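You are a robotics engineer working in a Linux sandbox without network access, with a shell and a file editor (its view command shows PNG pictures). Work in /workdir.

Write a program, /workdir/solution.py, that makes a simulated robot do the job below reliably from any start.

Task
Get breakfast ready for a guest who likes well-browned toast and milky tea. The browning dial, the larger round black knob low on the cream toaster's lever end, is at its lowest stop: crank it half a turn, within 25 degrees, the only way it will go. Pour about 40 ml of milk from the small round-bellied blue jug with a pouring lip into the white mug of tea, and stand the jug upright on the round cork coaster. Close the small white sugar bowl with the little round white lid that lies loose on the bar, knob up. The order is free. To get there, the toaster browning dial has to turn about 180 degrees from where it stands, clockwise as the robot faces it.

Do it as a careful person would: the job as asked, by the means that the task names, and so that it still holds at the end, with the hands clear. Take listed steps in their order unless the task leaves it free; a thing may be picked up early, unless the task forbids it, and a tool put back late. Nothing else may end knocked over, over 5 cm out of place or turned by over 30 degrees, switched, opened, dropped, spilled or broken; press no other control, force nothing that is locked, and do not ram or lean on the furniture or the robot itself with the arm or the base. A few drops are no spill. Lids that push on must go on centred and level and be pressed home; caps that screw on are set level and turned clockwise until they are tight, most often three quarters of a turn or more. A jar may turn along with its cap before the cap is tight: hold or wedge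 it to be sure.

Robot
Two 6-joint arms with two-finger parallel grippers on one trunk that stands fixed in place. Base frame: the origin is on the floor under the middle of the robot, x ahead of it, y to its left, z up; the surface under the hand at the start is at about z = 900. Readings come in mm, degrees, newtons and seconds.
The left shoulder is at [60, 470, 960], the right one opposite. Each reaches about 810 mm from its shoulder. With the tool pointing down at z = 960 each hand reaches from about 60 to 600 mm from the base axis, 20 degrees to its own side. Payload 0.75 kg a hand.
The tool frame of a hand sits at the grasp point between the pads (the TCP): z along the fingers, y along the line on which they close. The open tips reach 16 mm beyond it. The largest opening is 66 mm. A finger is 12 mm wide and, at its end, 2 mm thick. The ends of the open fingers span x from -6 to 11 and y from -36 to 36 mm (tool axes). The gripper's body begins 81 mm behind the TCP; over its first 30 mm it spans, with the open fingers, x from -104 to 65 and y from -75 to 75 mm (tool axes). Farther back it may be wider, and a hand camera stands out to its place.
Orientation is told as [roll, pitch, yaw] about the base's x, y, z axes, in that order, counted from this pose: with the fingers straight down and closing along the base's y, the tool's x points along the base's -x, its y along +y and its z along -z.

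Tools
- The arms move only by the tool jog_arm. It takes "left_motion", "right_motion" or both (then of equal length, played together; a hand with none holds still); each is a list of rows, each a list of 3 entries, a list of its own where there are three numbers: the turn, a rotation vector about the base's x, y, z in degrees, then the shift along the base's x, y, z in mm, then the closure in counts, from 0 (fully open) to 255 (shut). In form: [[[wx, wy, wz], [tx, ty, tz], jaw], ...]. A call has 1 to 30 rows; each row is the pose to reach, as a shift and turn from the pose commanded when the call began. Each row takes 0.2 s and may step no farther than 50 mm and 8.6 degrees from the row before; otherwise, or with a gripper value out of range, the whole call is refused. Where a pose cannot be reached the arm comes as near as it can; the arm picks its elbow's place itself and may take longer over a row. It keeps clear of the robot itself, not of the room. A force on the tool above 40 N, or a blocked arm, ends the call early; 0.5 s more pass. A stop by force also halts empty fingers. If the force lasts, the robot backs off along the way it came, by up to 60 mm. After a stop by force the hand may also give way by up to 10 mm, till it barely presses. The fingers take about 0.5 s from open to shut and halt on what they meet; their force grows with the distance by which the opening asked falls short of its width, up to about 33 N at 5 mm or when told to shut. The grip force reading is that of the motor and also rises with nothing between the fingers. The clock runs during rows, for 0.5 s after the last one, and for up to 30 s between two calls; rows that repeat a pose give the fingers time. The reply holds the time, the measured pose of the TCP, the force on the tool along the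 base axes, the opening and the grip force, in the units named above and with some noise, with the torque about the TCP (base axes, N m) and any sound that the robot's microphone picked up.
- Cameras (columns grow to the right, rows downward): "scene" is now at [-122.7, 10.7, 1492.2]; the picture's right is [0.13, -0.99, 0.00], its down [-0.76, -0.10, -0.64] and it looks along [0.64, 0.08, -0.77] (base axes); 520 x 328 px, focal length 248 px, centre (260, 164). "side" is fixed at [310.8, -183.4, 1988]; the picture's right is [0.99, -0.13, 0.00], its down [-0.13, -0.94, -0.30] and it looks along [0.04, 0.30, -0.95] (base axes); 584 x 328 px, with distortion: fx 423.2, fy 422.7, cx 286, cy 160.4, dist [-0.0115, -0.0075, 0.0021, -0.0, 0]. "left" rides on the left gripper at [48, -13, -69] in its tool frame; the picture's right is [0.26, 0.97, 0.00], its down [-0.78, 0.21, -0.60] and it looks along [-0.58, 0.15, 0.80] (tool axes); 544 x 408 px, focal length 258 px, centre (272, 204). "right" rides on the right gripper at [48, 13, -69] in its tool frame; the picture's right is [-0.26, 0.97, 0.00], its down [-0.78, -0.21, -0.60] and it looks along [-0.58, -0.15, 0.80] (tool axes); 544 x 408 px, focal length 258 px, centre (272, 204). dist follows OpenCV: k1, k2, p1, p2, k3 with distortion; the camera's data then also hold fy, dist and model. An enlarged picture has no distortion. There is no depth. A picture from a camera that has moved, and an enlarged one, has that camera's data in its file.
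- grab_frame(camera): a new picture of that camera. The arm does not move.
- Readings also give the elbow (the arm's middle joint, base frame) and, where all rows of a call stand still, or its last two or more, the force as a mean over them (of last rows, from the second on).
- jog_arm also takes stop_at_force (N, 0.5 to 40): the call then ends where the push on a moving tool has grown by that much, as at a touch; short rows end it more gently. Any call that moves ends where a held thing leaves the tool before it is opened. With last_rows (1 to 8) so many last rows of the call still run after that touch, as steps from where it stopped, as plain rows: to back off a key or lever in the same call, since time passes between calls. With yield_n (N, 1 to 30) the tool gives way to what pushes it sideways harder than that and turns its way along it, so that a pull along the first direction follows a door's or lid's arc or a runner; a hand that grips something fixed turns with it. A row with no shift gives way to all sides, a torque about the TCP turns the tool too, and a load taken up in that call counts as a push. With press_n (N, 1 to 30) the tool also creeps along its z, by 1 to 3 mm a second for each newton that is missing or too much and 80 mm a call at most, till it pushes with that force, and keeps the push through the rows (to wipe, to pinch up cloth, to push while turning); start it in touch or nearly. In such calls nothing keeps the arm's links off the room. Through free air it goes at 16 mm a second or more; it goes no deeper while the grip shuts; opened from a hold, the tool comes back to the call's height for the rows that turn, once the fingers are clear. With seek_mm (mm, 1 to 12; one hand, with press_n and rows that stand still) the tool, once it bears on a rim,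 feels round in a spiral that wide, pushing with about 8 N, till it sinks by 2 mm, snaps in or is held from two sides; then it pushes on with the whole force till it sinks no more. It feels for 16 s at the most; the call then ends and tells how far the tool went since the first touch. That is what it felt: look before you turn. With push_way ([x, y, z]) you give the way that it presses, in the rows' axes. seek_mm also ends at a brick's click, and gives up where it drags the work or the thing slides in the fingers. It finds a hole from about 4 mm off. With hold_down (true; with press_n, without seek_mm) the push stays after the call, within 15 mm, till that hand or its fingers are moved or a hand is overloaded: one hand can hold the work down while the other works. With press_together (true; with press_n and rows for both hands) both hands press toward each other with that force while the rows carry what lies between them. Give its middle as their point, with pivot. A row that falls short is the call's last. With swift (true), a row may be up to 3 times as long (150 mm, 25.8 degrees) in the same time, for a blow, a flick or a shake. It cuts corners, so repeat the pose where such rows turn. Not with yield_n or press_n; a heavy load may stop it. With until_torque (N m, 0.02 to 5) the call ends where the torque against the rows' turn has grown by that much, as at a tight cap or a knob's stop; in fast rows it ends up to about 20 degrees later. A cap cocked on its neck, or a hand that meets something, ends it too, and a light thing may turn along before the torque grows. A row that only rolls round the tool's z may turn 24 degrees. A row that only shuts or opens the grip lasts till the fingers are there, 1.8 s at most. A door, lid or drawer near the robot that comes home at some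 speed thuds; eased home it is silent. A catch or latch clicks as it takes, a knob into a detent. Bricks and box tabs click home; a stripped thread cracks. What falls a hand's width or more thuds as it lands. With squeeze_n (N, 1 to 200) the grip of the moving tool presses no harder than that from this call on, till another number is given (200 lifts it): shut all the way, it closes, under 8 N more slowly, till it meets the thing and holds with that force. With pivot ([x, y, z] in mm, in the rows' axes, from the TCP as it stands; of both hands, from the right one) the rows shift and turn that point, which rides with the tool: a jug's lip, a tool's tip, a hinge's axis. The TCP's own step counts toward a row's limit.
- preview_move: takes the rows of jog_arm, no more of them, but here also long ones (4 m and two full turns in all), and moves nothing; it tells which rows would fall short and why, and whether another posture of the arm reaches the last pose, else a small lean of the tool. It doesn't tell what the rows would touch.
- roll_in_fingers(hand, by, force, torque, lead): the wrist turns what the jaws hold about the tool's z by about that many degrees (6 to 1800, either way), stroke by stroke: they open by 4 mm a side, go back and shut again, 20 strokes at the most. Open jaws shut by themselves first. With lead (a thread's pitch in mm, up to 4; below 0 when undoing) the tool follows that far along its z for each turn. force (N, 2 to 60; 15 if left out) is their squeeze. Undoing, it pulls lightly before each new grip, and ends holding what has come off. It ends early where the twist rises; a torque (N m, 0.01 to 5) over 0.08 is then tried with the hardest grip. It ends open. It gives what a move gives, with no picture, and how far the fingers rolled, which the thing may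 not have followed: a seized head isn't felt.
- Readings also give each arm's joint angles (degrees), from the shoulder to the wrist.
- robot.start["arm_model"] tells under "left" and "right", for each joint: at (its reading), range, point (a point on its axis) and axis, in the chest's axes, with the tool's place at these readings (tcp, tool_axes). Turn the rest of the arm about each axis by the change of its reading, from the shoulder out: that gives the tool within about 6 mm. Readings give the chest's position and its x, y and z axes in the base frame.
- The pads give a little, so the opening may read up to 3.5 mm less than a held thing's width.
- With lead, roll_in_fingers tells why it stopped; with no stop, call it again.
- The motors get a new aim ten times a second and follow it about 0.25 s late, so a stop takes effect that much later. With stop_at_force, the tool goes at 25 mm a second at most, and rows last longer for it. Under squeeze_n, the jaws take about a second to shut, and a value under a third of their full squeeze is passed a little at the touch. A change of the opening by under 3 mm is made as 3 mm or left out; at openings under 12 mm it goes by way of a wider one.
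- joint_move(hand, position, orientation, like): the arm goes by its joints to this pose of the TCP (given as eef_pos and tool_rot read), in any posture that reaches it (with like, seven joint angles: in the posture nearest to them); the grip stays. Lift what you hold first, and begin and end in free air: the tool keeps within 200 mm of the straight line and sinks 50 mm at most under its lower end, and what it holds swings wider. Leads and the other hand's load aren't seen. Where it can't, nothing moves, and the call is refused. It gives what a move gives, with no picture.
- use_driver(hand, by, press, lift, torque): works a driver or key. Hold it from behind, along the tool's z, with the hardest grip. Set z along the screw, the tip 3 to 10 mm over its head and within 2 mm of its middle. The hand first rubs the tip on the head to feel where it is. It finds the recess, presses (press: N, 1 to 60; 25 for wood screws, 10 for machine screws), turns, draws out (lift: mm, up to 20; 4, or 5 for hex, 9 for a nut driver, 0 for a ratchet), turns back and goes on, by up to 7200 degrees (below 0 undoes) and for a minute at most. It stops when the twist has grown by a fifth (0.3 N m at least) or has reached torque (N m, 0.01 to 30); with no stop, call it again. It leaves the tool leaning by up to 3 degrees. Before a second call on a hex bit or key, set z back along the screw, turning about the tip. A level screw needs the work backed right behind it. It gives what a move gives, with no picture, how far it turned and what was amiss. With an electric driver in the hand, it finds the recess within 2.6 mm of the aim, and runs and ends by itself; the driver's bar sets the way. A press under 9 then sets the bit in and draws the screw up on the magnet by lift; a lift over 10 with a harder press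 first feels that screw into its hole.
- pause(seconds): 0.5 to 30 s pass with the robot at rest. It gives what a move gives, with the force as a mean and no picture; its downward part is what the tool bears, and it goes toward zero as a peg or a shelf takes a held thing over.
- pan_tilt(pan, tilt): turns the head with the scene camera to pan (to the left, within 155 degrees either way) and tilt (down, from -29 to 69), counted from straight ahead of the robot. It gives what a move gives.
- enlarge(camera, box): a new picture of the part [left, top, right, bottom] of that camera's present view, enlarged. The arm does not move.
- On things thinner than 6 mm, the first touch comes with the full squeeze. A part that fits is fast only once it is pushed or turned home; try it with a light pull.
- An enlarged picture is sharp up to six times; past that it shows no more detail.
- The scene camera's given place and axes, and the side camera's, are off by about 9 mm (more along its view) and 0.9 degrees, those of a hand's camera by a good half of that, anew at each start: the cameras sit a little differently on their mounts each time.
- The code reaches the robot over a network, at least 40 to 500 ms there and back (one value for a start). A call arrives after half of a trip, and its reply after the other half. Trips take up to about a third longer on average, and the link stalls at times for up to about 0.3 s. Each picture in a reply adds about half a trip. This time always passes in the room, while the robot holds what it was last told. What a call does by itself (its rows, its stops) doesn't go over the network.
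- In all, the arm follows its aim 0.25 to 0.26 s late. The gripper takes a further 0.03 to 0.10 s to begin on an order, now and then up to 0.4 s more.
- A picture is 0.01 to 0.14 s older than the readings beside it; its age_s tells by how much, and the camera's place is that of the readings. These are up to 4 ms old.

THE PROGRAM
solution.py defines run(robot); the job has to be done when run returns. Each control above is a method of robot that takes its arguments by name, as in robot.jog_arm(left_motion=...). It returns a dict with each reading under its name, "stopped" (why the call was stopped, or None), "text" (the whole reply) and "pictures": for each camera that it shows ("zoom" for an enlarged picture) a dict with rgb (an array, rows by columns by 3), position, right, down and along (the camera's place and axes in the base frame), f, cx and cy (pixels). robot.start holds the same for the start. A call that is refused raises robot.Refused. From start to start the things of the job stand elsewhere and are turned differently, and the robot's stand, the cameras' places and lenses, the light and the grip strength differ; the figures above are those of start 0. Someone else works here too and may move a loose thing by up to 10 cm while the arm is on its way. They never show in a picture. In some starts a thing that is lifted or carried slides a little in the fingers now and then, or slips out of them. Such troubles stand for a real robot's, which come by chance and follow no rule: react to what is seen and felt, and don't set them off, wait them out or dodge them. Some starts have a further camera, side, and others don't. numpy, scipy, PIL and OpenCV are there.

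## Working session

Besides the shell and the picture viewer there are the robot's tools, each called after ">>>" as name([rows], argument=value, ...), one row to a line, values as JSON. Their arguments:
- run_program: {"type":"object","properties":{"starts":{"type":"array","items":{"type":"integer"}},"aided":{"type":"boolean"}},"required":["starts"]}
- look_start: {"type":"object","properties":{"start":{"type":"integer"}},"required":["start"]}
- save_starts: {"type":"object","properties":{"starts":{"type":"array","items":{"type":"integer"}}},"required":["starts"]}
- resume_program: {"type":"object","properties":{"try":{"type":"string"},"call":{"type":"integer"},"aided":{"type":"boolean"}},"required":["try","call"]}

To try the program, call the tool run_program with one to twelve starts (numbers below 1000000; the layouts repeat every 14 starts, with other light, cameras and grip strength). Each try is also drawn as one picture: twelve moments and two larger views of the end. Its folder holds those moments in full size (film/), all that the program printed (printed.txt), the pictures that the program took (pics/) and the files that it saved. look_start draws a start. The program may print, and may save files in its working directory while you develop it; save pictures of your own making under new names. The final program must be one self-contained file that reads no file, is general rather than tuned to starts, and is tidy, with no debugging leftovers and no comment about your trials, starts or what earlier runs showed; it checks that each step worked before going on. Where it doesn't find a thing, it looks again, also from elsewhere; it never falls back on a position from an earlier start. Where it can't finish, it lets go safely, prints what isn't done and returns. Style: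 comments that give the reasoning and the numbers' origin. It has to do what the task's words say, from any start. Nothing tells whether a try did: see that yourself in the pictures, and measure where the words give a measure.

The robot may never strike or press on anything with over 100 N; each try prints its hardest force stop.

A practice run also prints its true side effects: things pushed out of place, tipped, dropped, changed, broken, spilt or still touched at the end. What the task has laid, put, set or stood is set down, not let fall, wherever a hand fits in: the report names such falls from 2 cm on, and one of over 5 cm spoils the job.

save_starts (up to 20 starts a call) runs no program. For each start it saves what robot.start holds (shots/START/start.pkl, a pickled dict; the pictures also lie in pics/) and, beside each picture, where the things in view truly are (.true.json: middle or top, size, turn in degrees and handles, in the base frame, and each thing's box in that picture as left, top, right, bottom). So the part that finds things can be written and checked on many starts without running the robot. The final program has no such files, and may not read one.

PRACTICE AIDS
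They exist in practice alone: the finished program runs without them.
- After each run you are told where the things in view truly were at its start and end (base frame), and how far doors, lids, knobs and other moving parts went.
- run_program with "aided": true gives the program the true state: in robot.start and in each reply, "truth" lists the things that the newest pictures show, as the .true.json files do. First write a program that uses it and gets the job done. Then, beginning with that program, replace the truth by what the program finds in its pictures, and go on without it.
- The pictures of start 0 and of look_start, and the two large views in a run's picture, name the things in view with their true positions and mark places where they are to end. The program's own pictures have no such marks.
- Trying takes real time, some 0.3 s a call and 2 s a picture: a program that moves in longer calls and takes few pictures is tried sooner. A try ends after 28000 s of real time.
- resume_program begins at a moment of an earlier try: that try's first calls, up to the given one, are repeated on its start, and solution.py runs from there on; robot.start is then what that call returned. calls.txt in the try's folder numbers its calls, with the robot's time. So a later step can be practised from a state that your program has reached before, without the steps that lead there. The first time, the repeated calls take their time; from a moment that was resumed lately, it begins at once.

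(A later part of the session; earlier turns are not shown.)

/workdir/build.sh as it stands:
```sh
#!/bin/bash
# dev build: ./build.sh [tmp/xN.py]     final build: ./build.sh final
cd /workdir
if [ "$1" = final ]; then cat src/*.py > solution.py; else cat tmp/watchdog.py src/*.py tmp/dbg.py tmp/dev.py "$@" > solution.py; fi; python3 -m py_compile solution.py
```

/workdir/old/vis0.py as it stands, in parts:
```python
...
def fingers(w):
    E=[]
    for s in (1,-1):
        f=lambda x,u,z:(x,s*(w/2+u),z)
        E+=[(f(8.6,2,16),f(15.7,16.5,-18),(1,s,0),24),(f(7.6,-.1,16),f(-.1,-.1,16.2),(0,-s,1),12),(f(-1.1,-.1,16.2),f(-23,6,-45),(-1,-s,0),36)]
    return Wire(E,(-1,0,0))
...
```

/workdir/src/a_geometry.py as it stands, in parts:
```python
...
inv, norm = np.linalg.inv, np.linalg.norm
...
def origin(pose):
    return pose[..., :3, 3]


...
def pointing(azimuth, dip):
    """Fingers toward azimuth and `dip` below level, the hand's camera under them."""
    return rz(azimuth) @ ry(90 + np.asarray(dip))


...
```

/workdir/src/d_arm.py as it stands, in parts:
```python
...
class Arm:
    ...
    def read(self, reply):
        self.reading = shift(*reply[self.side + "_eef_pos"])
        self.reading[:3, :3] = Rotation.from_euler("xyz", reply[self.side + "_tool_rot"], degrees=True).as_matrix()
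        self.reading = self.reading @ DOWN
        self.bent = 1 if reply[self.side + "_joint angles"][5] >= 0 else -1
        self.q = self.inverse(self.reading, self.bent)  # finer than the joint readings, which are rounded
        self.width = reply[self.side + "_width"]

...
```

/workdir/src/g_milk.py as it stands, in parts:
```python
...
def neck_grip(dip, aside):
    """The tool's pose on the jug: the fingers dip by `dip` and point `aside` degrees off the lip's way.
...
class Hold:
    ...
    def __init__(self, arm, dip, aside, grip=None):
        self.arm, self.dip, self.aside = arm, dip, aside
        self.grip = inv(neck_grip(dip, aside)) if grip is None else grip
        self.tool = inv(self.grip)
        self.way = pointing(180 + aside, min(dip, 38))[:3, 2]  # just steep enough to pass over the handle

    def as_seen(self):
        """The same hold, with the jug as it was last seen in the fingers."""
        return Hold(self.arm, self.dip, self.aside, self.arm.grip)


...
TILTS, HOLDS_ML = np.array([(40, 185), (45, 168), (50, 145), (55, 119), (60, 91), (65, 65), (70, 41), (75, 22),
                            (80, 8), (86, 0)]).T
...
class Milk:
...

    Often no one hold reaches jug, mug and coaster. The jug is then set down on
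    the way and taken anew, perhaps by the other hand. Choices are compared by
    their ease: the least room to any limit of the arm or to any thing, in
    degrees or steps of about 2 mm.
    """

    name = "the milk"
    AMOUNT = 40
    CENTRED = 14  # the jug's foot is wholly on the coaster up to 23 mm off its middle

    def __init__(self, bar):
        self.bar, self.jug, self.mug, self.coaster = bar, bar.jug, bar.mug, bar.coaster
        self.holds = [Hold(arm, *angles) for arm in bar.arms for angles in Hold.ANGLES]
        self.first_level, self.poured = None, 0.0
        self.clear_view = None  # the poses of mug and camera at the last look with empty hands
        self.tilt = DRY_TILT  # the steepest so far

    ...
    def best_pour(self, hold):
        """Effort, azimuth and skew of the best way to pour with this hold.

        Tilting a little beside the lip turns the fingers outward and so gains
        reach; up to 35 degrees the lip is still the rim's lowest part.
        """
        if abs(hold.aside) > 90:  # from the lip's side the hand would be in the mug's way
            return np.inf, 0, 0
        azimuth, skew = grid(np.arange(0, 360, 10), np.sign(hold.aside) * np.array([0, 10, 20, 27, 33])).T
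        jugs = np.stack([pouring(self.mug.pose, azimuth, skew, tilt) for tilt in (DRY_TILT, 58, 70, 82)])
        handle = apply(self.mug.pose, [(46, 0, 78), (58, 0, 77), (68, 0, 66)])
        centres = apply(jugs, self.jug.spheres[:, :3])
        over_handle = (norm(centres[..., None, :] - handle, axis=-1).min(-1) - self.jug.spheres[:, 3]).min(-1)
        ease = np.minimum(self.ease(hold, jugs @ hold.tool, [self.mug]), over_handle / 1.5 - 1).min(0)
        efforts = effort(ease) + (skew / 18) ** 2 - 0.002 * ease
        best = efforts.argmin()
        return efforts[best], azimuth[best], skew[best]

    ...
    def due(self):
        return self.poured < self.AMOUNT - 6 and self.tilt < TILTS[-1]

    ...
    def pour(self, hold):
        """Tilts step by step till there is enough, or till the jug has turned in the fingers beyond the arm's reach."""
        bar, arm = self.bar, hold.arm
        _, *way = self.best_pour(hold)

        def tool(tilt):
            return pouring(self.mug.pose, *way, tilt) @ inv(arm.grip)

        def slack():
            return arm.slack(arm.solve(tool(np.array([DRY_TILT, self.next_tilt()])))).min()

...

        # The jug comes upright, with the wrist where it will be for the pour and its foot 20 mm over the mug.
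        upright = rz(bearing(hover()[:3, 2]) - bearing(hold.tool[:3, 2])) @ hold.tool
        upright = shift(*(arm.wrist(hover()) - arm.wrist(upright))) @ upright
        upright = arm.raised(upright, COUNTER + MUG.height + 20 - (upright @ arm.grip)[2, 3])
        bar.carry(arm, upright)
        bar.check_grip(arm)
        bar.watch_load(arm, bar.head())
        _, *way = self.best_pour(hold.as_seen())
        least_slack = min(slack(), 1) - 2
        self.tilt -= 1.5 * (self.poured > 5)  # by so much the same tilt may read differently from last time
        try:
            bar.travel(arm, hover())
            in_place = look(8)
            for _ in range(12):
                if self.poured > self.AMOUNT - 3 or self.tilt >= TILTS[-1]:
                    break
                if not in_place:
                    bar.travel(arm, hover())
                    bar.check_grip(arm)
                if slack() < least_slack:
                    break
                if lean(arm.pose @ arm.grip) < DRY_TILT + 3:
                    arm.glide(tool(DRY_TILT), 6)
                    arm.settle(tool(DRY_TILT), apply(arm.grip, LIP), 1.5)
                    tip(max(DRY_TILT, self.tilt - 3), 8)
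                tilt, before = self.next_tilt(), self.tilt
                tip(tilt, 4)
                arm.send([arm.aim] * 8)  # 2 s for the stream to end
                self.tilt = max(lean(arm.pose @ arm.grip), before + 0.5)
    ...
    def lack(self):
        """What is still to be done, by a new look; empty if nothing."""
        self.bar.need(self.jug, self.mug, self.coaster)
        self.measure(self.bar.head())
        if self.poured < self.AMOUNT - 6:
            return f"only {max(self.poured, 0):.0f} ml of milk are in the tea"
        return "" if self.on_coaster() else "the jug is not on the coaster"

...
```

```bash
cd /workdir && for r in runs/017_* runs/018_*; do echo -n "$(basename $r): "; grep -E "^[0-9]+ (measure|>> pour |>> poured)" $r/detail.txt | awk '{ if($2=="measure") printf "%s%s@%s ", ($3=="True"?"":"x"), $6, $8; else if ($3=="pour") printf "[ "; else printf "] " }' | sed 's/0.0@48.0 //g' | cut -c1-260; echo; done
```

```text
017_start15: 0.9@48.0 [ 0.9@48.0 0.9@53.4 0.9@58.6 0.9@63.4 x0.9@68.9 17.1@68.9 x17.1@73.8 32.5@73.8 x32.5@75.7 39.7@75.7 ] 39.7@75.7 39.7@75.7 39.7@75.7 39.7@75.7 

017_start17: -0.9@48.0 [ -0.9@48.0 -0.9@53.4 -0.9@58.8 28.0@64.7 38.8@67.0 ] 35.2@67.0 35.2@67.0 35.2@67.0 

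017_start18: [ xx0.0@53.1 0.0@53.1 x0.0@58.6 0.0@58.6 x0.0@63.7 3.6@63.7 x3.6@69.5 28.9@69.5 x28.9@70.8 37.0@70.8 x37.0@71.8 37.9@71.8 x37.9@72.3 41.5@72.3 ] 42.4@72.3 42.4@72.3 42.4@72.3 

017_start21: [ 0.9@48.0 0.9@53.8 0.9@58.9 x0.9@64.4 0.0@64.4 [ 0.9@64.4 x0.9@70.2 26.2@70.2 x26.2@73.3 39.7@73.3 ] 40.6@73.3 40.6@73.3 

017_start22: [ xx0.0@53.4 0.0@53.4 x0.0@58.5 0.0@58.5 x0.0@63.7 8.1@63.7 x8.1@68.8 31.6@68.8 x31.6@70.0 37.9@70.0 x37.9@70.7 40.6@70.7 ] 40.6@70.7 40.6@70.7 

017_start24: [ 0.0@53.7 0.0@58.7 x0.0@63.8 0.9@63.8 x0.9@69.5 28.0@69.5 x28.0@71.6 37.9@71.6 x37.9@72.1 37.9@72.1 x37.9@72.6 37.9@72.6 x37.9@73.1 43.3@73.1 ] 42.4@73.1 43.3@73.1 

017_start26: [ 0.0@53.7 0.0@58.8 x0.0@63.8 0.0@63.8 x0.0@70.2 19.9@70.2 x19.9@74.4 29.8@74.4 [ x29.8@74.4 29.8@74.4 x29.8@77.0 46.0@77.0 ] 46.0@77.0 46.9@77.0 

017_start27: [ 0.9@53.3 x0.9@58.8 0.9@58.8 x0.9@63.8 0.0@63.8 x0.0@69.2 16.2@69.2 x16.2@73.8 33.4@73.8 x33.4@75.2 39.7@75.2 ] 39.7@75.2 39.7@75.2 

017_start5: [ x0.0@53.8 0.0@53.8 0.9@53.8 [ 0.0@53.8 x0.0@58.7 0.9@58.7 x0.9@64.1 0.9@64.1 x0.9@70.1 25.3@70.1 31.6@73.2 [ 33.4@73.2 x33.4@74.6 33.4@74.6 x33.4@76.7 40.6@76.7 ] 38.8@76.7 38.8@76.7 

017_start9: [ xx0.0@53.9 0.0@53.9 x0.0@59.0 1.8@59.0 x1.8@64.4 27.1@64.4 x27.1@66.7 36.1@66.7 x36.1@67.2 37.0@67.2 x37.0@67.7 37.0@67.7 x37.0@68.2 40.6@68.2 ] 39.7@68.2 40.6@68.2 

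018_start15: -0.9@48.0 [ -0.9@48.0 0.0@53.6 -0.9@58.6 x-0.9@63.5 -0.9@63.5 x-0.9@69.7 18.1@69.7 x18.1@74.6 37.9@74.6 ] 35.2@74.6 35.2@74.6 35.2@74.6 

018_start21: [ [ 0.9@53.5 x0.9@58.6 0.0@58.6 0.0@58.6 [ 0.0@58.6 x0.0@64.2 0.0@64.2 x0.0@70.1 14.4@70.1 ] [ 14.4@68.6 x14.4@73.7 31.6@73.7 ] 32.5@73.7 [ x32.5@72.2 31.6@72.2 x31.6@74.0 40.6@74.0 ] 40.6@74.0 40.6@74.0 

018_start22: [ xx0.0@53.5 0.0@53.5 x0.0@58.5 0.0@58.5 x0.0@64.1 2.7@64.1 x2.7@70.0 13.5@70.0 x13.5@75.9 26.2@75.9 x26.2@80.1 29.8@80.1 x29.8@85.9 38.8@85.9 ] 37.9@85.9 37.9@85.9 37.9@85.9 

018_start26: [ 0.0@53.5 x0.0@58.4 0.0@58.4 x0.0@63.1 0.0@63.1 x0.0@69.2 17.1@69.2 x17.1@73.5 28.0@73.5 x28.0@75.9 41.5@75.9 ] 42.4@75.9 42.4@75.9 42.4@75.9 

018_start29: [ x] [ xx0.0@53.8 0.0@53.8 x0.0@58.9 0.0@58.9 0.0@58.9 [ x0.0@58.9 0.0@58.9 0.0@58.9 [ 0.0@58.9 x0.0@64.4 0.0@64.4 ] [ x0.0@64.4 0.0@64.4 x0.0@70.6 39.7@70.6 39.7@70.6 39.7@70.6 

018_start31: [ 0.9@48.0 0.0@53.3 0.9@59.0 33.4@65.0 40.6@66.2 ] 37.0@66.2 37.0@66.2 37.0@66.2 

018_start39: [ 0.9@53.5 0.9@58.3 x0.9@63.2 0.0@63.2 x0.0@69.1 9.9@69.1 x9.9@75.9 33.4@75.9 x33.4@77.7 40.6@77.7 ] 40.6@77.7 40.6@77.7 40.6@77.7 

018_start44: [ x0.0@53.6 0.0@58.8 1.8@64.4 31.6@70.5 37.9@72.1 ] 32.5@72.1 [ 34.3@70.6 35.2@71.4 37.0@72.3 ] 32.5@72.3 [ 35.2@70.8 36.1@71.6 36.1@72.2 37.9@73.3 ] 35.2@73.3 34.3@73.3 

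018_start48: [ xx0.0@53.2 0.0@53.2 x0.0@58.2 0.0@58.2 x0.0@63.4 21.7@63.4 x21.7@66.8 33.4@66.8 x33.4@67.6 38.8@67.6 ] 39.7@67.6 39.7@67.6 

018_start5: [ x0.0@53.2 0.9@53.2 x0.9@58.3 0.0@58.3 x0.0@64.0 0.9@64.0 x0.9@70.0 12.6@70.0 x12.6@76.3 46.9@76.3 ] 46.9@76.3 46.9@76.3 
```

```bash
cd /workdir && python3 - <<'E'
def sub(f,a,b):
    s=open(f).read(); assert s.count(a)==1,(f,a,s.count(a)); open(f,'w').write(s.replace(a,b))
g='src/g_milk.py'
sub(g,'''        self.way = pointing(180 + aside, min(dip, 38))[:3, 2]  # just steep enough to pass over the handle
''','''        self.way = pointing(180 + aside, min(dip, 38))[:3, 2]  # just steep enough to pass over the handle
        # From the lip's side the hand is in the mug's way; after a long slide a finger is in the milk's.
        self.can_pour = abs(aside) < 90 and norm(origin(self.tool) - origin(neck_grip(dip, aside))) < 12
''')
sub(g,'''        if abs(hold.aside) > 90:  # from the lip's side the hand would be in the mug's way
''','''        if not hold.can_pour:
''')
sub(g,'''        _, *way = self.best_pour(hold.as_seen())
        least_slack''','''        cost, *way = self.best_pour(hold.as_seen())
        if cost > 1000:
            return
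        least_slack''')
sub(g,'''                if self.poured > self.AMOUNT - 3 or self.tilt >= TILTS[-1]:
                    break
''','''                # With the jug over it, the tea's level reads up to 4 ml high.
                if self.poured > self.AMOUNT - (0 if in_place else 3) or self.tilt >= TILTS[-1]:
                    break
''')
sub(g,'''                if slack() < least_slack:
''','''                if slack() < least_slack or not hold.as_seen().can_pour:
''')
sub(g,'''"""Tilts step by step till there is enough, or till the jug has turned in the fingers beyond the arm's reach."""''','''"""Tilts step by step till there is enough, or till the jug has shifted too far in the fingers."""''')
sub(g,'''        return self.poured < self.AMOUNT - 6 and self.tilt < TILTS[-1]''','''        return self.poured < self.LEAST and self.tilt < TILTS[-1]''')
sub(g,'''        if self.poured < self.AMOUNT - 6:''','''        if self.poured < self.LEAST:''')
sub(g,'''    AMOUNT = 40
''','''    AMOUNT, LEAST = 40, 33.5  # ml; under the least, the jug is taken once more
''')
E
./build.sh
```

```text
(no output)
```

>>> run_program(starts=[50,51,52,53,54,55,56,57,58,59,60,61])

```text
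start 50: the program ran to its end; ended at 345 s after 264 calls; force stops 0; side effects: none; picture: runs/022_start50/film.png
truly, at the start (base frame, mm): sugar bowl lid middle [397.0, -357.0, 918.0], turned 122.0 degrees; sugar bowl middle [455.0, -224.0, 932.0], turned -132.0 degrees; toaster browning dial middle [532.0, 250.0, 938.0], turned to 0.0 degrees (shut 0.0, open 250.0); milk jug middle [365.0, -60.0, 950.0], turned -107.0 degrees; mug middle [557.0, -43.0, 947.0], turned 161.0 degrees; coaster middle [344.0, 121.0, 903.0], turned 122.0 degrees; slice of bread middle [389.0, -530.0, 913.0]; side plate middle [390.0, -530.0, 910.0], turned -90.0 degrees; tealight middle [560.0, -610.0, 908.0], turned -90.0 degrees; toaster lever middle [641.0, 280.0, 1026.0], slid to -0.0 (shut 0.0, open 76.0); teaspoon middle [615.0, -340.0, 907.0], turned -82.0 degrees
truly, at the end (base frame, mm): sugar bowl lid middle [456.0, -223.0, 976.0], turned 135.0 degrees; sugar bowl middle [456.0, -224.0, 932.0], turned -132.0 degrees; toaster browning dial middle [531.0, 250.0, 938.0], turned to 178.2 degrees (shut 0.0, open 250.0); milk jug middle [322.0, 114.0, 956.0], turned -165.0 degrees; mug middle [557.0, -43.0, 947.0], turned 161.0 degrees; coaster middle [345.0, 121.0, 903.0], turned 122.0 degrees; slice of bread middle [389.0, -530.0, 913.0]; side plate middle [390.0, -530.0, 910.0], turned -90.0 degrees; tealight middle [560.0, -610.0, 908.0], turned -90.0 degrees; toaster cancel button middle [535.0, 310.0, 938.0], slid to -0.0 (shut 0.0, open 2.0)
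truly, parts that move: toaster browning dial turns from 0 (shut) to 250 (open) degrees: 0 at the start, 0 to 178.2 on the way, 178.2 at the end; toaster lever slides from 0 (shut) to 76 (open) mm: -0 at the start, -0 to -0 on the way, -0 at the end; toaster cancel button slides from 0 (shut) to 2 (open) mm: -0 at the start, -0 to -0 on the way, -0 at the end; top bar drawer slides from 0 (shut) to 390 (open) mm: 0 at the start, 0 to 0 on the way, 0 at the end; dial turns from 0 (shut) to 355 (open) degrees: 0 at the start, 0 to 0 on the way, 0 at the end; middle bar drawer slides from 0 (shut) to 390 (open) mm: 0 at the start, 0 to 0 on the way, 0 at the end; kettle switch turns from 0 (shut) to 14 (open) degrees: 0 at the start, 0 to 0 on the way, 0 at the end; kettle lid turns from 0 (shut) to 82 (open) degrees: -0 at the start, -0 to -0 on the way, -0 at the end
78 take jug right [369.  -45.5] dip 45 aside 47
95 pour [  3.7 300.   27. ]
192 poured 40.6 tilt 67.7
219 take lid right [ 401.1 -358.1] dip 60 aside -160
264 Done: dial turned 182 degrees, 42 ml poured, jug and lid in place.
264 robot t 339 real 1257 cpu 34

start 51: the program ran to its end; ended at 254 s after 223 calls; force stops 0; side effects: none; picture: runs/022_start51/film.png
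truly, at the start (base frame, mm): sugar bowl lid middle [447.0, -310.0, 918.0], turned -16.0 degrees; sugar bowl middle [307.0, -113.0, 932.0], turned -94.0 degrees; toaster browning dial middle [532.0, 250.0, 938.0], turned to 0.0 degrees (shut 0.0, open 250.0); milk jug middle [503.0, 52.0, 950.0], turned -130.0 degrees; mug middle [548.0, -130.0, 947.0], turned 31.0 degrees; coaster middle [289.0, 221.0, 903.0], turned -32.0 degrees; slice of bread middle [389.0, -530.0, 913.0]; side plate middle [390.0, -530.0, 910.0], turned -90.0 degrees; tealight middle [560.0, -610.0, 908.0], turned -90.0 degrees; teaspoon middle [615.0, -340.0, 907.0], turned -82.0 degrees; toaster cancel button middle [535.0, 310.0, 938.0], slid to -0.0 (shut 0.0, open 2.0)
truly, at the end (base frame, mm): sugar bowl lid middle [307.0, -111.0, 976.0], turned 15.0 degrees; sugar bowl middle [307.0, -112.0, 932.0], turned -95.0 degrees; toaster browning dial middle [531.0, 250.0, 938.0], turned to 174.6 degrees (shut 0.0, open 250.0); milk jug middle [288.0, 204.0, 956.0], turned -88.0 degrees; mug middle [548.0, -130.0, 947.0], turned 31.0 degrees; coaster middle [289.0, 222.0, 903.0], turned -32.0 degrees; slice of bread middle [389.0, -530.0, 913.0]; side plate middle [390.0, -530.0, 910.0], turned -90.0 degrees; tealight middle [560.0, -610.0, 908.0], turned -90.0 degrees; toaster cancel button middle [535.0, 310.0, 938.0], slid to -0.0 (shut 0.0, open 2.0)
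truly, parts that move: toaster browning dial turns from 0 (shut) to 250 (open) degrees: 0 at the start, 0 to 174.6 on the way, 174.6 at the end; toaster cancel button slides from 0 (shut) to 2 (open) mm: -0 at the start, -0 to -0 on the way, -0 at the end; toaster lever slides from 0 (shut) to 76 (open) mm: -0 at the start, -0 to -0 on the way, -0 at the end; top bar drawer slides from 0 (shut) to 390 (open) mm: 0 at the start, 0 to 0 on the way, 0 at the end; dial turns from 0 (shut) to 355 (open) degrees: 0 at the start, 0 to 0 on the way, 0 at the end; middle bar drawer slides from 0 (shut) to 390 (open) mm: 0 at the start, 0 to 0 on the way, 0 at the end; kettle switch turns from 0 (shut) to 14 (open) degrees: 0 at the start, 0 to 0 on the way, 0 at the end; kettle lid turns from 0 (shut) to 82 (open) degrees: -0 at the start, -0 to -0 on the way, -0 at the end
79 take jug right [500.1  56.3] dip 25 aside -22
97 pour [  1.6 120.  -10. ]
151 poured 42.4 tilt 71.5
179 take lid right [ 435.8 -323.9] dip 70 aside -160
223 Done: dial turned 179 degrees, 37 ml poured, jug and lid in place.
223 robot t 250 real 730 cpu 33

start 52: the program ran to its end; ended at 369 s after 245 calls; force stops 0; side effects: none; picture: runs/022_start52/film.png
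truly, at the start (base frame, mm): sugar bowl lid middle [493.0, -131.0, 918.0], turned -80.0 degrees; sugar bowl middle [315.0, -133.0, 932.0], turned -152.0 degrees; toaster browning dial middle [532.0, 250.0, 938.0], turned to 0.0 degrees (shut 0.0, open 250.0); milk jug middle [324.0, 67.0, 950.0], turned 46.0 degrees; mug middle [582.0, 32.0, 947.0], turned -154.0 degrees; coaster middle [283.0, 348.0, 903.0], turned 116.0 degrees; slice of bread middle [389.0, -530.0, 913.0]; side plate middle [390.0, -530.0, 910.0], turned -90.0 degrees; toaster cancel button middle [535.0, 310.0, 938.0], slid to -0.0 (shut 0.0, open 2.0); tealight middle [560.0, -610.0, 908.0], turned -90.0 degrees; toaster lever middle [641.0, 280.0, 1026.0], slid to -0.0 (shut 0.0, open 76.0); teaspoon middle [615.0, -340.0, 907.0], turned -82.0 degrees; toaster middle [672.0, 280.0, 995.0], turned -90.0 degrees
truly, at the end (base frame, mm): sugar bowl lid middle [316.0, -133.0, 976.0], turned -70.0 degrees; sugar bowl middle [315.0, -133.0, 932.0], turned -152.0 degrees; toaster browning dial middle [532.0, 249.0, 938.0], turned to 178.7 degrees (shut 0.0, open 250.0); milk jug middle [303.0, 349.0, 956.0], turned 1.0 degrees; mug middle [582.0, 32.0, 947.0], turned -154.0 degrees; coaster middle [283.0, 347.0, 903.0], turned 116.0 degrees; slice of bread middle [389.0, -530.0, 913.0]; side plate middle [390.0, -530.0, 910.0], turned -90.0 degrees; tealight middle [560.0, -610.0, 908.0], turned -90.0 degrees
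truly, parts that move: toaster browning dial turns from 0 (shut) to 250 (open) degrees: 0 at the start, 0 to 178.7 on the way, 178.7 at the end; toaster cancel button slides from 0 (shut) to 2 (open) mm: -0 at the start, -0 to -0 on the way, -0 at the end; toaster lever slides from 0 (shut) to 76 (open) mm: -0 at the start, -0 to -0 on the way, -0 at the end; top bar drawer slides from 0 (shut) to 390 (open) mm: 0 at the start, 0 to 0 on the way, 0 at the end; dial turns from 0 (shut) to 355 (open) degrees: 0 at the start, 0 to 0 on the way, 0 at the end; middle bar drawer slides from 0 (shut) to 390 (open) mm: 0 at the start, 0 to 0 on the way, 0 at the end; kettle switch turns from 0 (shut) to 14 (open) degrees: 0 at the start, 0 to 0 on the way, 0 at the end; kettle lid turns from 0 (shut) to 82 (open) degrees: -0 at the start, -0 to -0 on the way, -0 at the end
82 take jug left [302.9  59.1] dip 45 aside 47
97 pour [  5. 220.  33.]
170 poured 37.9 tilt 70.2
198 take lid right [ 477.8 -119.5] dip 70 aside -140
245 Done: dial turned 182 degrees, 38 ml poured, jug and lid in place.
245 robot t 360 real 1081 cpu 33

start 53: the program ran to its end; ended at 365 s after 324 calls; force stops 0; side effects: none; picture: runs/022_start53/film.png
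truly, at the start (base frame, mm): sugar bowl lid middle [460.0, -377.0, 918.0], turned -180.0 degrees; sugar bowl middle [349.0, -187.0, 932.0], turned -171.0 degrees; toaster browning dial middle [582.0, 200.0, 938.0], turned to 0.0 degrees (shut 0.0, open 250.0); milk jug middle [447.0, 49.0, 950.0], turned -60.0 degrees; mug middle [617.0, -101.0, 947.0], turned -129.0 degrees; coaster middle [437.0, 248.0, 903.0], turned 74.0 degrees; slice of bread middle [439.0, -580.0, 913.0]; side plate middle [440.0, -580.0, 910.0], turned -90.0 degrees; toaster cancel button middle [585.0, 260.0, 938.0], slid to -0.0 (shut 0.0, open 2.0); tealight middle [610.0, -660.0, 908.0], turned -90.0 degrees; teaspoon middle [665.0, -390.0, 907.0], turned -82.0 degrees
truly, at the end (base frame, mm): sugar bowl lid middle [351.0, -186.0, 976.0], turned -149.0 degrees; sugar bowl middle [350.0, -187.0, 932.0], turned -169.0 degrees; toaster browning dial middle [582.0, 199.0, 938.0], turned to 177.7 degrees (shut 0.0, open 250.0); milk jug middle [452.0, 254.0, 956.0], turned 0.0 degrees; mug middle [617.0, -101.0, 947.0], turned -129.0 degrees; coaster middle [438.0, 248.0, 903.0], turned 74.0 degrees; slice of bread middle [439.0, -580.0, 913.0]; side plate middle [440.0, -580.0, 910.0], turned -90.0 degrees
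truly, parts that move: toaster browning dial turns from 0 (shut) to 250 (open) degrees: 0 at the start, 0 to 177.7 on the way, 177.7 at the end; toaster cancel button slides from 0 (shut) to 2 (open) mm: -0 at the start, -0 to -0 on the way, -0 at the end; toaster lever slides from 0 (shut) to 76 (open) mm: -0 at the start, -0 to -0 on the way, -0 at the end; top bar drawer slides from 0 (shut) to 390 (open) mm: 0 at the start, 0 to 0 on the way, 0 at the end; dial turns from 0 (shut) to 355 (open) degrees: 0 at the start, 0 to 0 on the way, 0 at the end; middle bar drawer slides from 0 (shut) to 390 (open) mm: 0 at the start, 0 to 0 on the way, 0 at the end; kettle switch turns from 0 (shut) to 14 (open) degrees: 0 at the start, 0 to 0 on the way, 0 at the end; kettle lid turns from 0 (shut) to 82 (open) degrees: -0 at the start, -0 to -0 on the way, -0 at the end
69 take jug right [427.8  85.6] dip 45 aside -47
86 pour [  6.8 140.  -33. ]
176 poured 37.9 tilt 71.0
199 take jug left [357.3 -42.3] dip 45 aside -140
249 take lid right [ 450.4 -365.6] dip 60 aside -160
257 Trouble with the lid: the lid is not where it was.
272 take lid right [ 524.8 -310. ] dip 60 aside -160
324 Done: dial turned 180 degrees, 38 ml poured, jug and lid in place.
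324 robot t 361 real 1223 cpu 45

start 54: the program ran to its end; ended at 445 s after 326 calls; force stops 0; side effects: none; picture: runs/022_start54/film.png
truly, at the start (base frame, mm): sugar bowl lid middle [499.0, -306.0, 918.0], turned 171.0 degrees; sugar bowl middle [356.0, -158.0, 932.0], turned 49.0 degrees; toaster browning dial middle [532.0, 250.0, 938.0], turned to 0.0 degrees (shut 0.0, open 250.0); milk jug middle [479.0, 183.0, 950.0], turned -83.0 degrees; mug middle [555.0, -19.0, 947.0], turned 169.0 degrees; coaster middle [309.0, 135.0, 903.0], turned -46.0 degrees; slice of bread middle [389.0, -530.0, 913.0]; side plate middle [390.0, -530.0, 910.0], turned -90.0 degrees; toaster cancel button middle [535.0, 310.0, 938.0], slid to -0.0 (shut 0.0, open 2.0); tealight middle [560.0, -610.0, 908.0], turned -90.0 degrees; toaster lever middle [641.0, 280.0, 1026.0], slid to -0.0 (shut 0.0, open 76.0); teaspoon middle [615.0, -340.0, 907.0], turned -82.0 degrees; toaster middle [672.0, 280.0, 995.0], turned -90.0 degrees
truly, at the end (base frame, mm): sugar bowl lid middle [357.0, -157.0, 976.0], turned -154.0 degrees; sugar bowl middle [356.0, -158.0, 932.0], turned 50.0 degrees; toaster browning dial middle [531.0, 249.0, 938.0], turned to 177.6 degrees (shut 0.0, open 250.0); milk jug middle [289.0, 121.0, 956.0], turned -150.0 degrees; mug middle [555.0, -19.0, 947.0], turned 169.0 degrees; coaster middle [310.0, 137.0, 903.0], turned -47.0 degrees; slice of bread middle [389.0, -530.0, 913.0]; side plate middle [390.0, -530.0, 910.0], turned -90.0 degrees; tealight middle [560.0, -610.0, 908.0], turned -90.0 degrees; toaster cancel button middle [535.0, 309.0, 938.0], slid to -0.0 (shut 0.0, open 2.0)
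truly, parts that move: toaster browning dial turns from 0 (shut) to 250 (open) degrees: 0 at the start, 0 to 177.6 on the way, 177.6 at the end; toaster cancel button slides from 0 (shut) to 2 (open) mm: -0 at the start, -0 to -0 on the way, -0 at the end; toaster lever slides from 0 (shut) to 76 (open) mm: -0 at the start, -0 to -0 on the way, -0 at the end; top bar drawer slides from 0 (shut) to 390 (open) mm: 0 at the start, 0 to 0 on the way, 0 at the end; dial turns from 0 (shut) to 355 (open) degrees: 0 at the start, 0 to 0 on the way, 0 at the end; kettle switch turns from 0 (shut) to 14 (open) degrees: 0 at the start, 0 to 0 on the way, 0 at the end; middle bar drawer slides from 0 (shut) to 390 (open) mm: 0 at the start, 0 to 0 on the way, 0 at the end; kettle lid turns from 0 (shut) to 82 (open) degrees: -0 at the start, -0 to -0 on the way, -0 at the end
15 take jug left [479.  195.8] dip 45 aside -47
138 take jug right [360.  -41.3] dip 45 aside 47
154 pour [  6. 290.  33.]
255 poured 38.8 tilt 71.8
283 take lid right [ 504.1 -313.2] dip 70 aside -160
326 Done: dial turned 180 degrees, 39 ml poured, jug and lid in place.
326 robot t 438 real 1277 cpu 44

start 55: the program ran to its end; ended at 410 s after 257 calls; force stops 0; side effects: none; picture: runs/022_start55/film.png
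truly, at the start (base frame, mm): sugar bowl lid middle [512.0, -333.0, 918.0], turned -68.0 degrees; sugar bowl middle [313.0, -274.0, 932.0], turned -117.0 degrees; toaster browning dial middle [532.0, 250.0, 938.0], turned to 0.0 degrees (shut 0.0, open 250.0); milk jug middle [300.0, 45.0, 950.0], turned 81.0 degrees; mug middle [434.0, -116.0, 947.0], turned -121.0 degrees; coaster middle [339.0, 271.0, 903.0], turned 88.0 degrees; slice of bread middle [389.0, -530.0, 913.0]; side plate middle [390.0, -530.0, 910.0], turned -90.0 degrees; tealight middle [560.0, -610.0, 908.0], turned -90.0 degrees; toaster lever middle [641.0, 280.0, 1026.0], slid to -0.0 (shut 0.0, open 76.0); teaspoon middle [615.0, -340.0, 907.0], turned -82.0 degrees
truly, at the end (base frame, mm): sugar bowl lid middle [313.0, -273.0, 976.0], turned -46.0 degrees; sugar bowl middle [313.0, -274.0, 932.0], turned -116.0 degrees; toaster browning dial middle [532.0, 249.0, 938.0], turned to 179.1 degrees (shut 0.0, open 250.0); milk jug middle [358.0, 269.0, 956.0], turned 1.0 degrees; mug middle [434.0, -116.0, 947.0], turned -121.0 degrees; coaster middle [340.0, 270.0, 903.0], turned 88.0 degrees; slice of bread middle [389.0, -530.0, 913.0]; side plate middle [390.0, -530.0, 910.0], turned -90.0 degrees; tealight middle [560.0, -610.0, 908.0], turned -90.0 degrees
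truly, parts that move: toaster browning dial turns from 0 (shut) to 250 (open) degrees: 0 at the start, 0 to 179.1 on the way, 179.1 at the end; toaster lever slides from 0 (shut) to 76 (open) mm: -0 at the start, -0 to -0 on the way, -0 at the end; toaster cancel button slides from 0 (shut) to 2 (open) mm: -0 at the start, -0 to -0 on the way, -0 at the end; top bar drawer slides from 0 (shut) to 390 (open) mm: 0 at the start, 0 to 0 on the way, 0 at the end; dial turns from 0 (shut) to 355 (open) degrees: 0 at the start, 0 to 0 on the way, 0 at the end; middle bar drawer slides from 0 (shut) to 390 (open) mm: 0 at the start, 0 to 0 on the way, 0 at the end; kettle switch turns from 0 (shut) to 14 (open) degrees: 0 at the start, 0 to 0 on the way, 0 at the end; kettle lid turns from 0 (shut) to 82 (open) degrees: -0 at the start, -0 to -0 on the way, -0 at the end
80 take jug left [291.6  21.9] dip 45 aside 47
99 pour [  6.3 200.   33. ]
180 poured 37.0 tilt 74.8
209 take lid right [ 505.4 -336.2] dip 70 aside -160
257 Done: dial turned 182 degrees, 37 ml poured, jug and lid in place.
257 robot t 399 real 952 cpu 32

start 56: the program ran to its end; ended at 370 s after 285 calls; force stops 0; side effects: none; picture: runs/022_start56/film.png
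truly, at the start (base frame, mm): sugar bowl lid middle [525.0, -84.0, 918.0], turned -172.0 degrees; sugar bowl middle [348.0, -21.0, 932.0], turned 54.0 degrees; toaster browning dial middle [582.0, 350.0, 938.0], turned to 0.0 degrees (shut 0.0, open 250.0); milk jug middle [361.0, 245.0, 950.0], turned 147.0 degrees; mug middle [495.0, 50.0, 947.0], turned 116.0 degrees; coaster middle [386.0, 408.0, 903.0], turned -71.0 degrees; slice of bread middle [439.0, -430.0, 913.0]; side plate middle [440.0, -430.0, 910.0], turned -90.0 degrees; tealight middle [610.0, -510.0, 908.0], turned -90.0 degrees; toaster cancel button middle [585.0, 410.0, 938.0], slid to -0.0 (shut 0.0, open 2.0); toaster lever middle [691.0, 380.0, 1026.0], slid to -0.0 (shut 0.0, open 76.0)
truly, at the end (base frame, mm): sugar bowl lid middle [348.0, -20.0, 976.0], turned -152.0 degrees; sugar bowl middle [348.0, -21.0, 932.0], turned 54.0 degrees; toaster browning dial middle [580.0, 351.0, 938.0], turned to 178.3 degrees (shut 0.0, open 250.0); milk jug middle [385.0, 425.0, 956.0], turned 106.0 degrees; mug middle [495.0, 50.0, 947.0], turned 117.0 degrees; coaster middle [386.0, 407.0, 903.0], turned -71.0 degrees; slice of bread middle [439.0, -430.0, 913.0]; side plate middle [440.0, -430.0, 910.0], turned -90.0 degrees; tealight middle [610.0, -510.0, 908.0], turned -90.0 degrees
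truly, parts that move: toaster browning dial turns from 0 (shut) to 250 (open) degrees: 0 at the start, 0 to 178.3 on the way, 178.3 at the end; toaster cancel button slides from 0 (shut) to 2 (open) mm: -0 at the start, -0 to -0 on the way, -0 at the end; toaster lever slides from 0 (shut) to 76 (open) mm: -0 at the start, -0 to -0 on the way, -0 at the end; top bar drawer slides from 0 (shut) to 390 (open) mm: 0 at the start, 0 to 0 on the way, 0 at the end; dial turns from 0 (shut) to 355 (open) degrees: 0 at the start, 0 to 0 on the way, 0 at the end; middle bar drawer slides from 0 (shut) to 390 (open) mm: 0 at the start, 0 to 0 on the way, 0 at the end; kettle switch turns from 0 (shut) to 14 (open) degrees: 0 at the start, 0 to 0 on the way, 0 at the end; kettle lid turns from 0 (shut) to 82 (open) degrees: -0 at the start, -0 to -0 on the way, -0 at the end
81 take jug left [364.  221.6] dip 45 aside -47
99 pour [  2.2  60.  -20. ]
210 poured 37.9 tilt 75.1
238 take lid right [513.7 -94.5] dip 60 aside -140
285 Done: dial turned 183 degrees, 39 ml poured, jug and lid in place.
285 robot t 364 real 926 cpu 33

start 57: the program ran to its end; ended at 541 s after 378 calls; force stops 0; side effects: none; picture: runs/022_start57/film.png
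truly, at the start (base frame, mm): sugar bowl lid middle [563.0, -334.0, 918.0], turned 166.0 degrees; sugar bowl middle [457.0, -187.0, 932.0], turned -51.0 degrees; toaster browning dial middle [632.0, 250.0, 938.0], turned to 0.0 degrees (shut 0.0, open 250.0); milk jug middle [460.0, 144.0, 950.0], turned -121.0 degrees; mug middle [604.0, -106.0, 947.0], turned -10.0 degrees; coaster middle [464.0, 358.0, 903.0], turned -145.0 degrees; slice of bread middle [489.0, -530.0, 913.0]; side plate middle [490.0, -530.0, 910.0], turned -90.0 degrees
truly, at the end (base frame, mm): sugar bowl lid middle [458.0, -187.0, 976.0], turned 165.0 degrees; sugar bowl middle [457.0, -187.0, 932.0], turned -52.0 degrees; toaster browning dial middle [630.0, 252.0, 938.0], turned to 177.4 degrees (shut 0.0, open 250.0); milk jug middle [465.0, 376.0, 956.0], turned 90.0 degrees; mug middle [604.0, -106.0, 947.0], turned -10.0 degrees; coaster middle [464.0, 358.0, 903.0], turned -145.0 degrees; slice of bread middle [489.0, -530.0, 913.0]; side plate middle [490.0, -530.0, 910.0], turned -90.0 degrees
truly, parts that move: toaster browning dial turns from 0 (shut) to 250 (open) degrees: 0 at the start, 0 to 177.4 on the way, 177.4 at the end; toaster lever slides from 0 (shut) to 76 (open) mm: -0 at the start, -0 to -0 on the way, -0 at the end; top bar drawer slides from 0 (shut) to 390 (open) mm: 0 at the start, 0 to 0 on the way, 0 at the end; dial turns from 0 (shut) to 355 (open) degrees: 0 at the start, 0 to 0 on the way, 0 at the end; toaster cancel button slides from 0 (shut) to 2 (open) mm: -0 at the start, -0 to -0 on the way, -0 at the end; middle bar drawer slides from 0 (shut) to 390 (open) mm: 0 at the start, 0 to 0 on the way, 0 at the end; kettle switch turns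 from 0 (shut) to 14 (open) degrees: 0 at the start, 0 to 0 on the way, 0 at the end; kettle lid turns from 0 (shut) to 82 (open) degrees: -0 at the start, -0 to -0 on the way, -0 at the end
101 take jug left [475.9 167.5] dip 45 aside -25
140 take jug right [482.   -0.9] dip 45 aside 47
152 pour [  2.7 290.   20. ]
245 poured 39.7 tilt 67.4
270 take jug left [483.6   0.3] dip 45 aside -25
309 take lid right [ 581.4 -336.5] dip 70 aside -170
320 Trouble with the lid: the lid is not where it was.
335 take lid right [ 485.4 -298.7] dip 70 aside -140
378 Done: dial turned 181 degrees, 41 ml poured, jug and lid in place.
378 robot t 532 real 1461 cpu 48

start 58: the program ran to its end; ended at 412 s after 328 calls; force stops 0; side effects: none; picture: runs/022_start58/film.png
truly, at the start (base frame, mm): sugar bowl lid middle [529.0, -284.0, 918.0], turned 165.0 degrees; sugar bowl middle [339.0, -270.0, 932.0], turned -90.0 degrees; toaster browning dial middle [532.0, 150.0, 938.0], turned to 0.0 degrees (shut 0.0, open 250.0); milk jug middle [361.0, -109.0, 950.0], turned -55.0 degrees; mug middle [579.0, -174.0, 947.0], turned 170.0 degrees; coaster middle [322.0, 200.0, 903.0], turned 148.0 degrees; slice of bread middle [389.0, -630.0, 913.0]; side plate middle [390.0, -630.0, 910.0], turned -90.0 degrees; teaspoon middle [615.0, -440.0, 907.0], turned -82.0 degrees; tealight middle [560.0, -710.0, 908.0], turned -90.0 degrees
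truly, at the end (base frame, mm): sugar bowl lid middle [340.0, -270.0, 976.0], turned 174.0 degrees; sugar bowl middle [339.0, -270.0, 932.0], turned -90.0 degrees; toaster browning dial middle [532.0, 149.0, 938.0], turned to 177.4 degrees (shut 0.0, open 250.0); milk jug middle [309.0, 182.0, 956.0], turned -120.0 degrees; mug middle [579.0, -174.0, 947.0], turned 170.0 degrees; coaster middle [323.0, 200.0, 903.0], turned 148.0 degrees; slice of bread middle [389.0, -630.0, 913.0]; side plate middle [390.0, -630.0, 910.0], turned -90.0 degrees; teaspoon middle [615.0, -440.0, 907.0], turned -82.0 degrees; tealight middle [560.0, -710.0, 908.0], turned -90.0 degrees
truly, parts that move: toaster browning dial turns from 0 (shut) to 250 (open) degrees: 0 at the start, 0 to 177.4 on the way, 177.4 at the end; toaster lever slides from 0 (shut) to 76 (open) mm: -0 at the start, -0 to -0 on the way, -0 at the end; top bar drawer slides from 0 (shut) to 390 (open) mm: 0 at the start, 0 to 0 on the way, 0 at the end; dial turns from 0 (shut) to 355 (open) degrees: 0 at the start, 0 to 0 on the way, 0 at the end; toaster cancel button slides from 0 (shut) to 2 (open) mm: -0 at the start, -0 to -0 on the way, -0 at the end; middle bar drawer slides from 0 (shut) to 390 (open) mm: 0 at the start, 0 to 0 on the way, 0 at the end; kettle switch turns from 0 (shut) to 14 (open) degrees: 0 at the start, 0 to 0 on the way, 0 at the end; kettle lid turns from 0 (shut) to 82 (open) degrees: -0 at the start, -0 to -0 on the way, -0 at the end
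109 take lid right [ 520.1 -305.4] dip 70 aside -160
188 take jug right [ 353.1 -117.3] dip 25 aside 22
206 pour [  2.2 300.   20. ]
295 poured 38.8 tilt 72.2
328 Done: dial turned 181 degrees, 37 ml poured, jug and lid in place.
328 robot t 405 real 1203 cpu 55

start 59: the program ran to its end; ended at 421 s after 332 calls; force stops 0; side effects: none; picture: runs/022_start59/film.png
truly, at the start (base frame, mm): sugar bowl lid middle [630.0, -250.0, 918.0], turned 73.0 degrees; sugar bowl middle [332.0, -162.0, 932.0], turned -64.0 degrees; toaster browning dial middle [582.0, 200.0, 938.0], turned to 0.0 degrees (shut 0.0, open 250.0); milk jug middle [503.0, 55.0, 950.0], turned 36.0 degrees; mug middle [482.0, -101.0, 947.0], turned 30.0 degrees; coaster middle [350.0, 302.0, 903.0], turned 152.0 degrees; slice of bread middle [439.0, -580.0, 913.0]; side plate middle [440.0, -580.0, 910.0], turned -90.0 degrees; tealight middle [610.0, -660.0, 908.0], turned -90.0 degrees
truly, at the end (base frame, mm): sugar bowl lid middle [332.0, -160.0, 976.0], turned 97.0 degrees; sugar bowl middle [332.0, -161.0, 932.0], turned -64.0 degrees; toaster browning dial middle [582.0, 198.0, 938.0], turned to 176.1 degrees (shut 0.0, open 250.0); milk jug middle [373.0, 298.0, 956.0], turned -1.0 degrees; mug middle [482.0, -101.0, 947.0], turned 30.0 degrees; coaster middle [352.0, 303.0, 903.0], turned 151.0 degrees; slice of bread middle [439.0, -580.0, 913.0]; side plate middle [440.0, -580.0, 910.0], turned -90.0 degrees
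truly, parts that move: toaster browning dial turns from 0 (shut) to 250 (open) degrees: 0 at the start, 0 to 176.1 on the way, 176.1 at the end; toaster lever slides from 0 (shut) to 76 (open) mm: -0 at the start, -0 to -0 on the way, -0 at the end; top bar drawer slides from 0 (shut) to 390 (open) mm: 0 at the start, 0 to 0 on the way, 0 at the end; dial turns from 0 (shut) to 355 (open) degrees: 0 at the start, 0 to 0 on the way, 0 at the end; toaster cancel button slides from 0 (shut) to 2 (open) mm: -0 at the start, -0 to -0 on the way, -0 at the end; middle bar drawer slides from 0 (shut) to 390 (open) mm: 0 at the start, 0 to 0 on the way, 0 at the end; kettle switch turns from 0 (shut) to 14 (open) degrees: 0 at the start, 0 to 0 on the way, 0 at the end; kettle lid turns from 0 (shut) to 82 (open) degrees: -0 at the start, -0 to -0 on the way, -0 at the end
81 take jug left [483.4  37.5] dip 45 aside 140
120 take jug right [365.5  -3.2] dip 45 aside -47
136 pour [  0.9 130.    0. ]
137 Trouble with the milk: the right arm was stopped: stopped in row 6 (right hand): the held thing left the tool.
151 take jug right [364.4  13.6] dip 45 aside -47
163 pour [  0.9 130.    0. ]
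226 poured 37.9 tilt 73.0
248 take jug left [360.8   0.8] dip 45 aside -140
288 take lid right [ 627.8 -252.6] dip 60 aside -160
332 Done: dial turned 182 degrees, 37 ml poured, jug and lid in place.
332 robot t 415 real 1092 cpu 50

start 60: the program ran to its end; ended at 439 s after 300 calls; force stops 0; side effects: none; picture: runs/022_start60/film.png
truly, at the start (base frame, mm): sugar bowl lid middle [511.0, -360.0, 918.0], turned 115.0 degrees; sugar bowl middle [313.0, -361.0, 932.0], turned 25.0 degrees; toaster browning dial middle [532.0, 150.0, 938.0], turned to 0.0 degrees (shut 0.0, open 250.0); milk jug middle [428.0, -67.0, 950.0], turned -145.0 degrees; mug middle [677.0, -158.0, 947.0], turned -13.0 degrees; coaster middle [430.0, 264.0, 903.0], turned -59.0 degrees
truly, at the end (base frame, mm): sugar bowl lid middle [316.0, -360.0, 976.0], turned 125.0 degrees; sugar bowl middle [316.0, -360.0, 932.0], turned 25.0 degrees; toaster browning dial middle [532.0, 149.0, 938.0], turned to 178.2 degrees (shut 0.0, open 250.0); milk jug middle [438.0, 280.0, 956.0], turned 75.0 degrees; mug middle [677.0, -158.0, 947.0], turned -13.0 degrees; coaster middle [431.0, 263.0, 903.0], turned -58.0 degrees; slice of bread middle [389.0, -630.0, 913.0]; side plate middle [390.0, -630.0, 910.0], turned -90.0 degrees; tealight middle [560.0, -710.0, 908.0], turned -90.0 degrees; teaspoon middle [615.0, -440.0, 907.0], turned -82.0 degrees
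truly, parts that move: toaster browning dial turns from 0 (shut) to 250 (open) degrees: 0 at the start, 0 to 178.2 on the way, 178.2 at the end; toaster cancel button slides from 0 (shut) to 2 (open) mm: -0 at the start, -0 to -0 on the way, -0 at the end; toaster lever slides from 0 (shut) to 76 (open) mm: -0 at the start, -0 to -0 on the way, -0 at the end; top bar drawer slides from 0 (shut) to 390 (open) mm: 0 at the start, 0 to 0 on the way, 0 at the end; dial turns from 0 (shut) to 355 (open) degrees: 0 at the start, 0 to 0 on the way, 0 at the end; middle bar drawer slides from 0 (shut) to 390 (open) mm: 0 at the start, 0 to 0 on the way, 0 at the end; kettle switch turns from 0 (shut) to 14 (open) degrees: 0 at the start, 0 to 0 on the way, 0 at the end; kettle lid turns from 0 (shut) to 82 (open) degrees: -0 at the start, -0 to -0 on the way, -0 at the end
79 take jug right [434.3 -51.3] dip 45 aside 47
93 pour [  5.4 280.   33. ]
183 poured 37.9 tilt 74.2
207 take jug left [359.5 -71.6] dip 45 aside 0
252 take lid right [ 505.  -351.5] dip 70 aside -170
300 Done: dial turned 181 degrees, 35 ml poured, jug and lid in place.
300 robot t 431 real 1188 cpu 42

start 61: the program ran to its end; ended at 374 s after 264 calls; force stops 0; side effects: none; picture: runs/022_start61/film.png
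truly, at the start (base frame, mm): sugar bowl lid middle [470.0, -245.0, 918.0], turned -132.0 degrees; sugar bowl middle [483.0, -42.0, 932.0], turned -87.0 degrees; toaster browning dial middle [532.0, 350.0, 938.0], turned to 0.0 degrees (shut 0.0, open 250.0); milk jug middle [414.0, 157.0, 950.0], turned -90.0 degrees; mug middle [554.0, 123.0, 947.0], turned 148.0 degrees; coaster middle [297.0, 430.0, 903.0], turned -116.0 degrees; slice of bread middle [389.0, -430.0, 913.0]; side plate middle [390.0, -430.0, 910.0], turned -90.0 degrees; tealight middle [560.0, -510.0, 908.0], turned -90.0 degrees; toaster cancel button middle [535.0, 410.0, 938.0], slid to -0.0 (shut 0.0, open 2.0); toaster lever middle [641.0, 380.0, 1026.0], slid to -0.0 (shut 0.0, open 76.0); kitchen scale middle [550.0, -750.0, 909.0], turned -90.0 degrees
truly, at the end (base frame, mm): sugar bowl lid middle [483.0, -42.0, 976.0], turned -91.0 degrees; sugar bowl middle [483.0, -42.0, 932.0], turned -87.0 degrees; toaster browning dial middle [531.0, 351.0, 938.0], turned to 178.8 degrees (shut 0.0, open 250.0); milk jug middle [297.0, 451.0, 956.0], turned 90.0 degrees; mug middle [554.0, 123.0, 947.0], turned 148.0 degrees; coaster middle [297.0, 430.0, 903.0], turned -116.0 degrees; slice of bread middle [389.0, -430.0, 913.0]; side plate middle [390.0, -430.0, 910.0], turned -90.0 degrees; tealight middle [560.0, -510.0, 908.0], turned -90.0 degrees; toaster lever middle [640.0, 381.0, 1026.0], slid to -0.0 (shut 0.0, open 76.0)
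truly, parts that move: toaster browning dial turns from 0 (shut) to 250 (open) degrees: 0 at the start, 0 to 178.8 on the way, 178.8 at the end; toaster cancel button slides from 0 (shut) to 2 (open) mm: -0 at the start, -0 to -0 on the way, -0 at the end; toaster lever slides from 0 (shut) to 76 (open) mm: -0 at the start, -0 to -0 on the way, -0 at the end; kitchen scale tare button slides from 0 (shut) to 2 (open) mm: -0 at the start, -0 to -0 on the way, -0 at the end; top bar drawer slides from 0 (shut) to 390 (open) mm: 0 at the start, 0 to 0 on the way, 0 at the end; dial turns from 0 (shut) to 355 (open) degrees: 0 at the start, 0 to 0 on the way, 0 at the end; middle bar drawer slides from 0 (shut) to 390 (open) mm: 0 at the start, 0 to 0 on the way, 0 at the end; kettle switch turns from 0 (shut) to 14 (open) degrees: 0 at the start, 0 to 0 on the way, 0 at the end
75 take jug left [415.5 179.4] dip 45 aside -47
92 pour [  2.2  70.  -20. ]
189 poured 39.7 tilt 72.1
213 take lid right [ 478.4 -251. ] dip 50 aside -180
264 Done: dial turned 181 degrees, 40 ml poured, jug and lid in place.
264 robot t 367 real 1269 cpu 38
```

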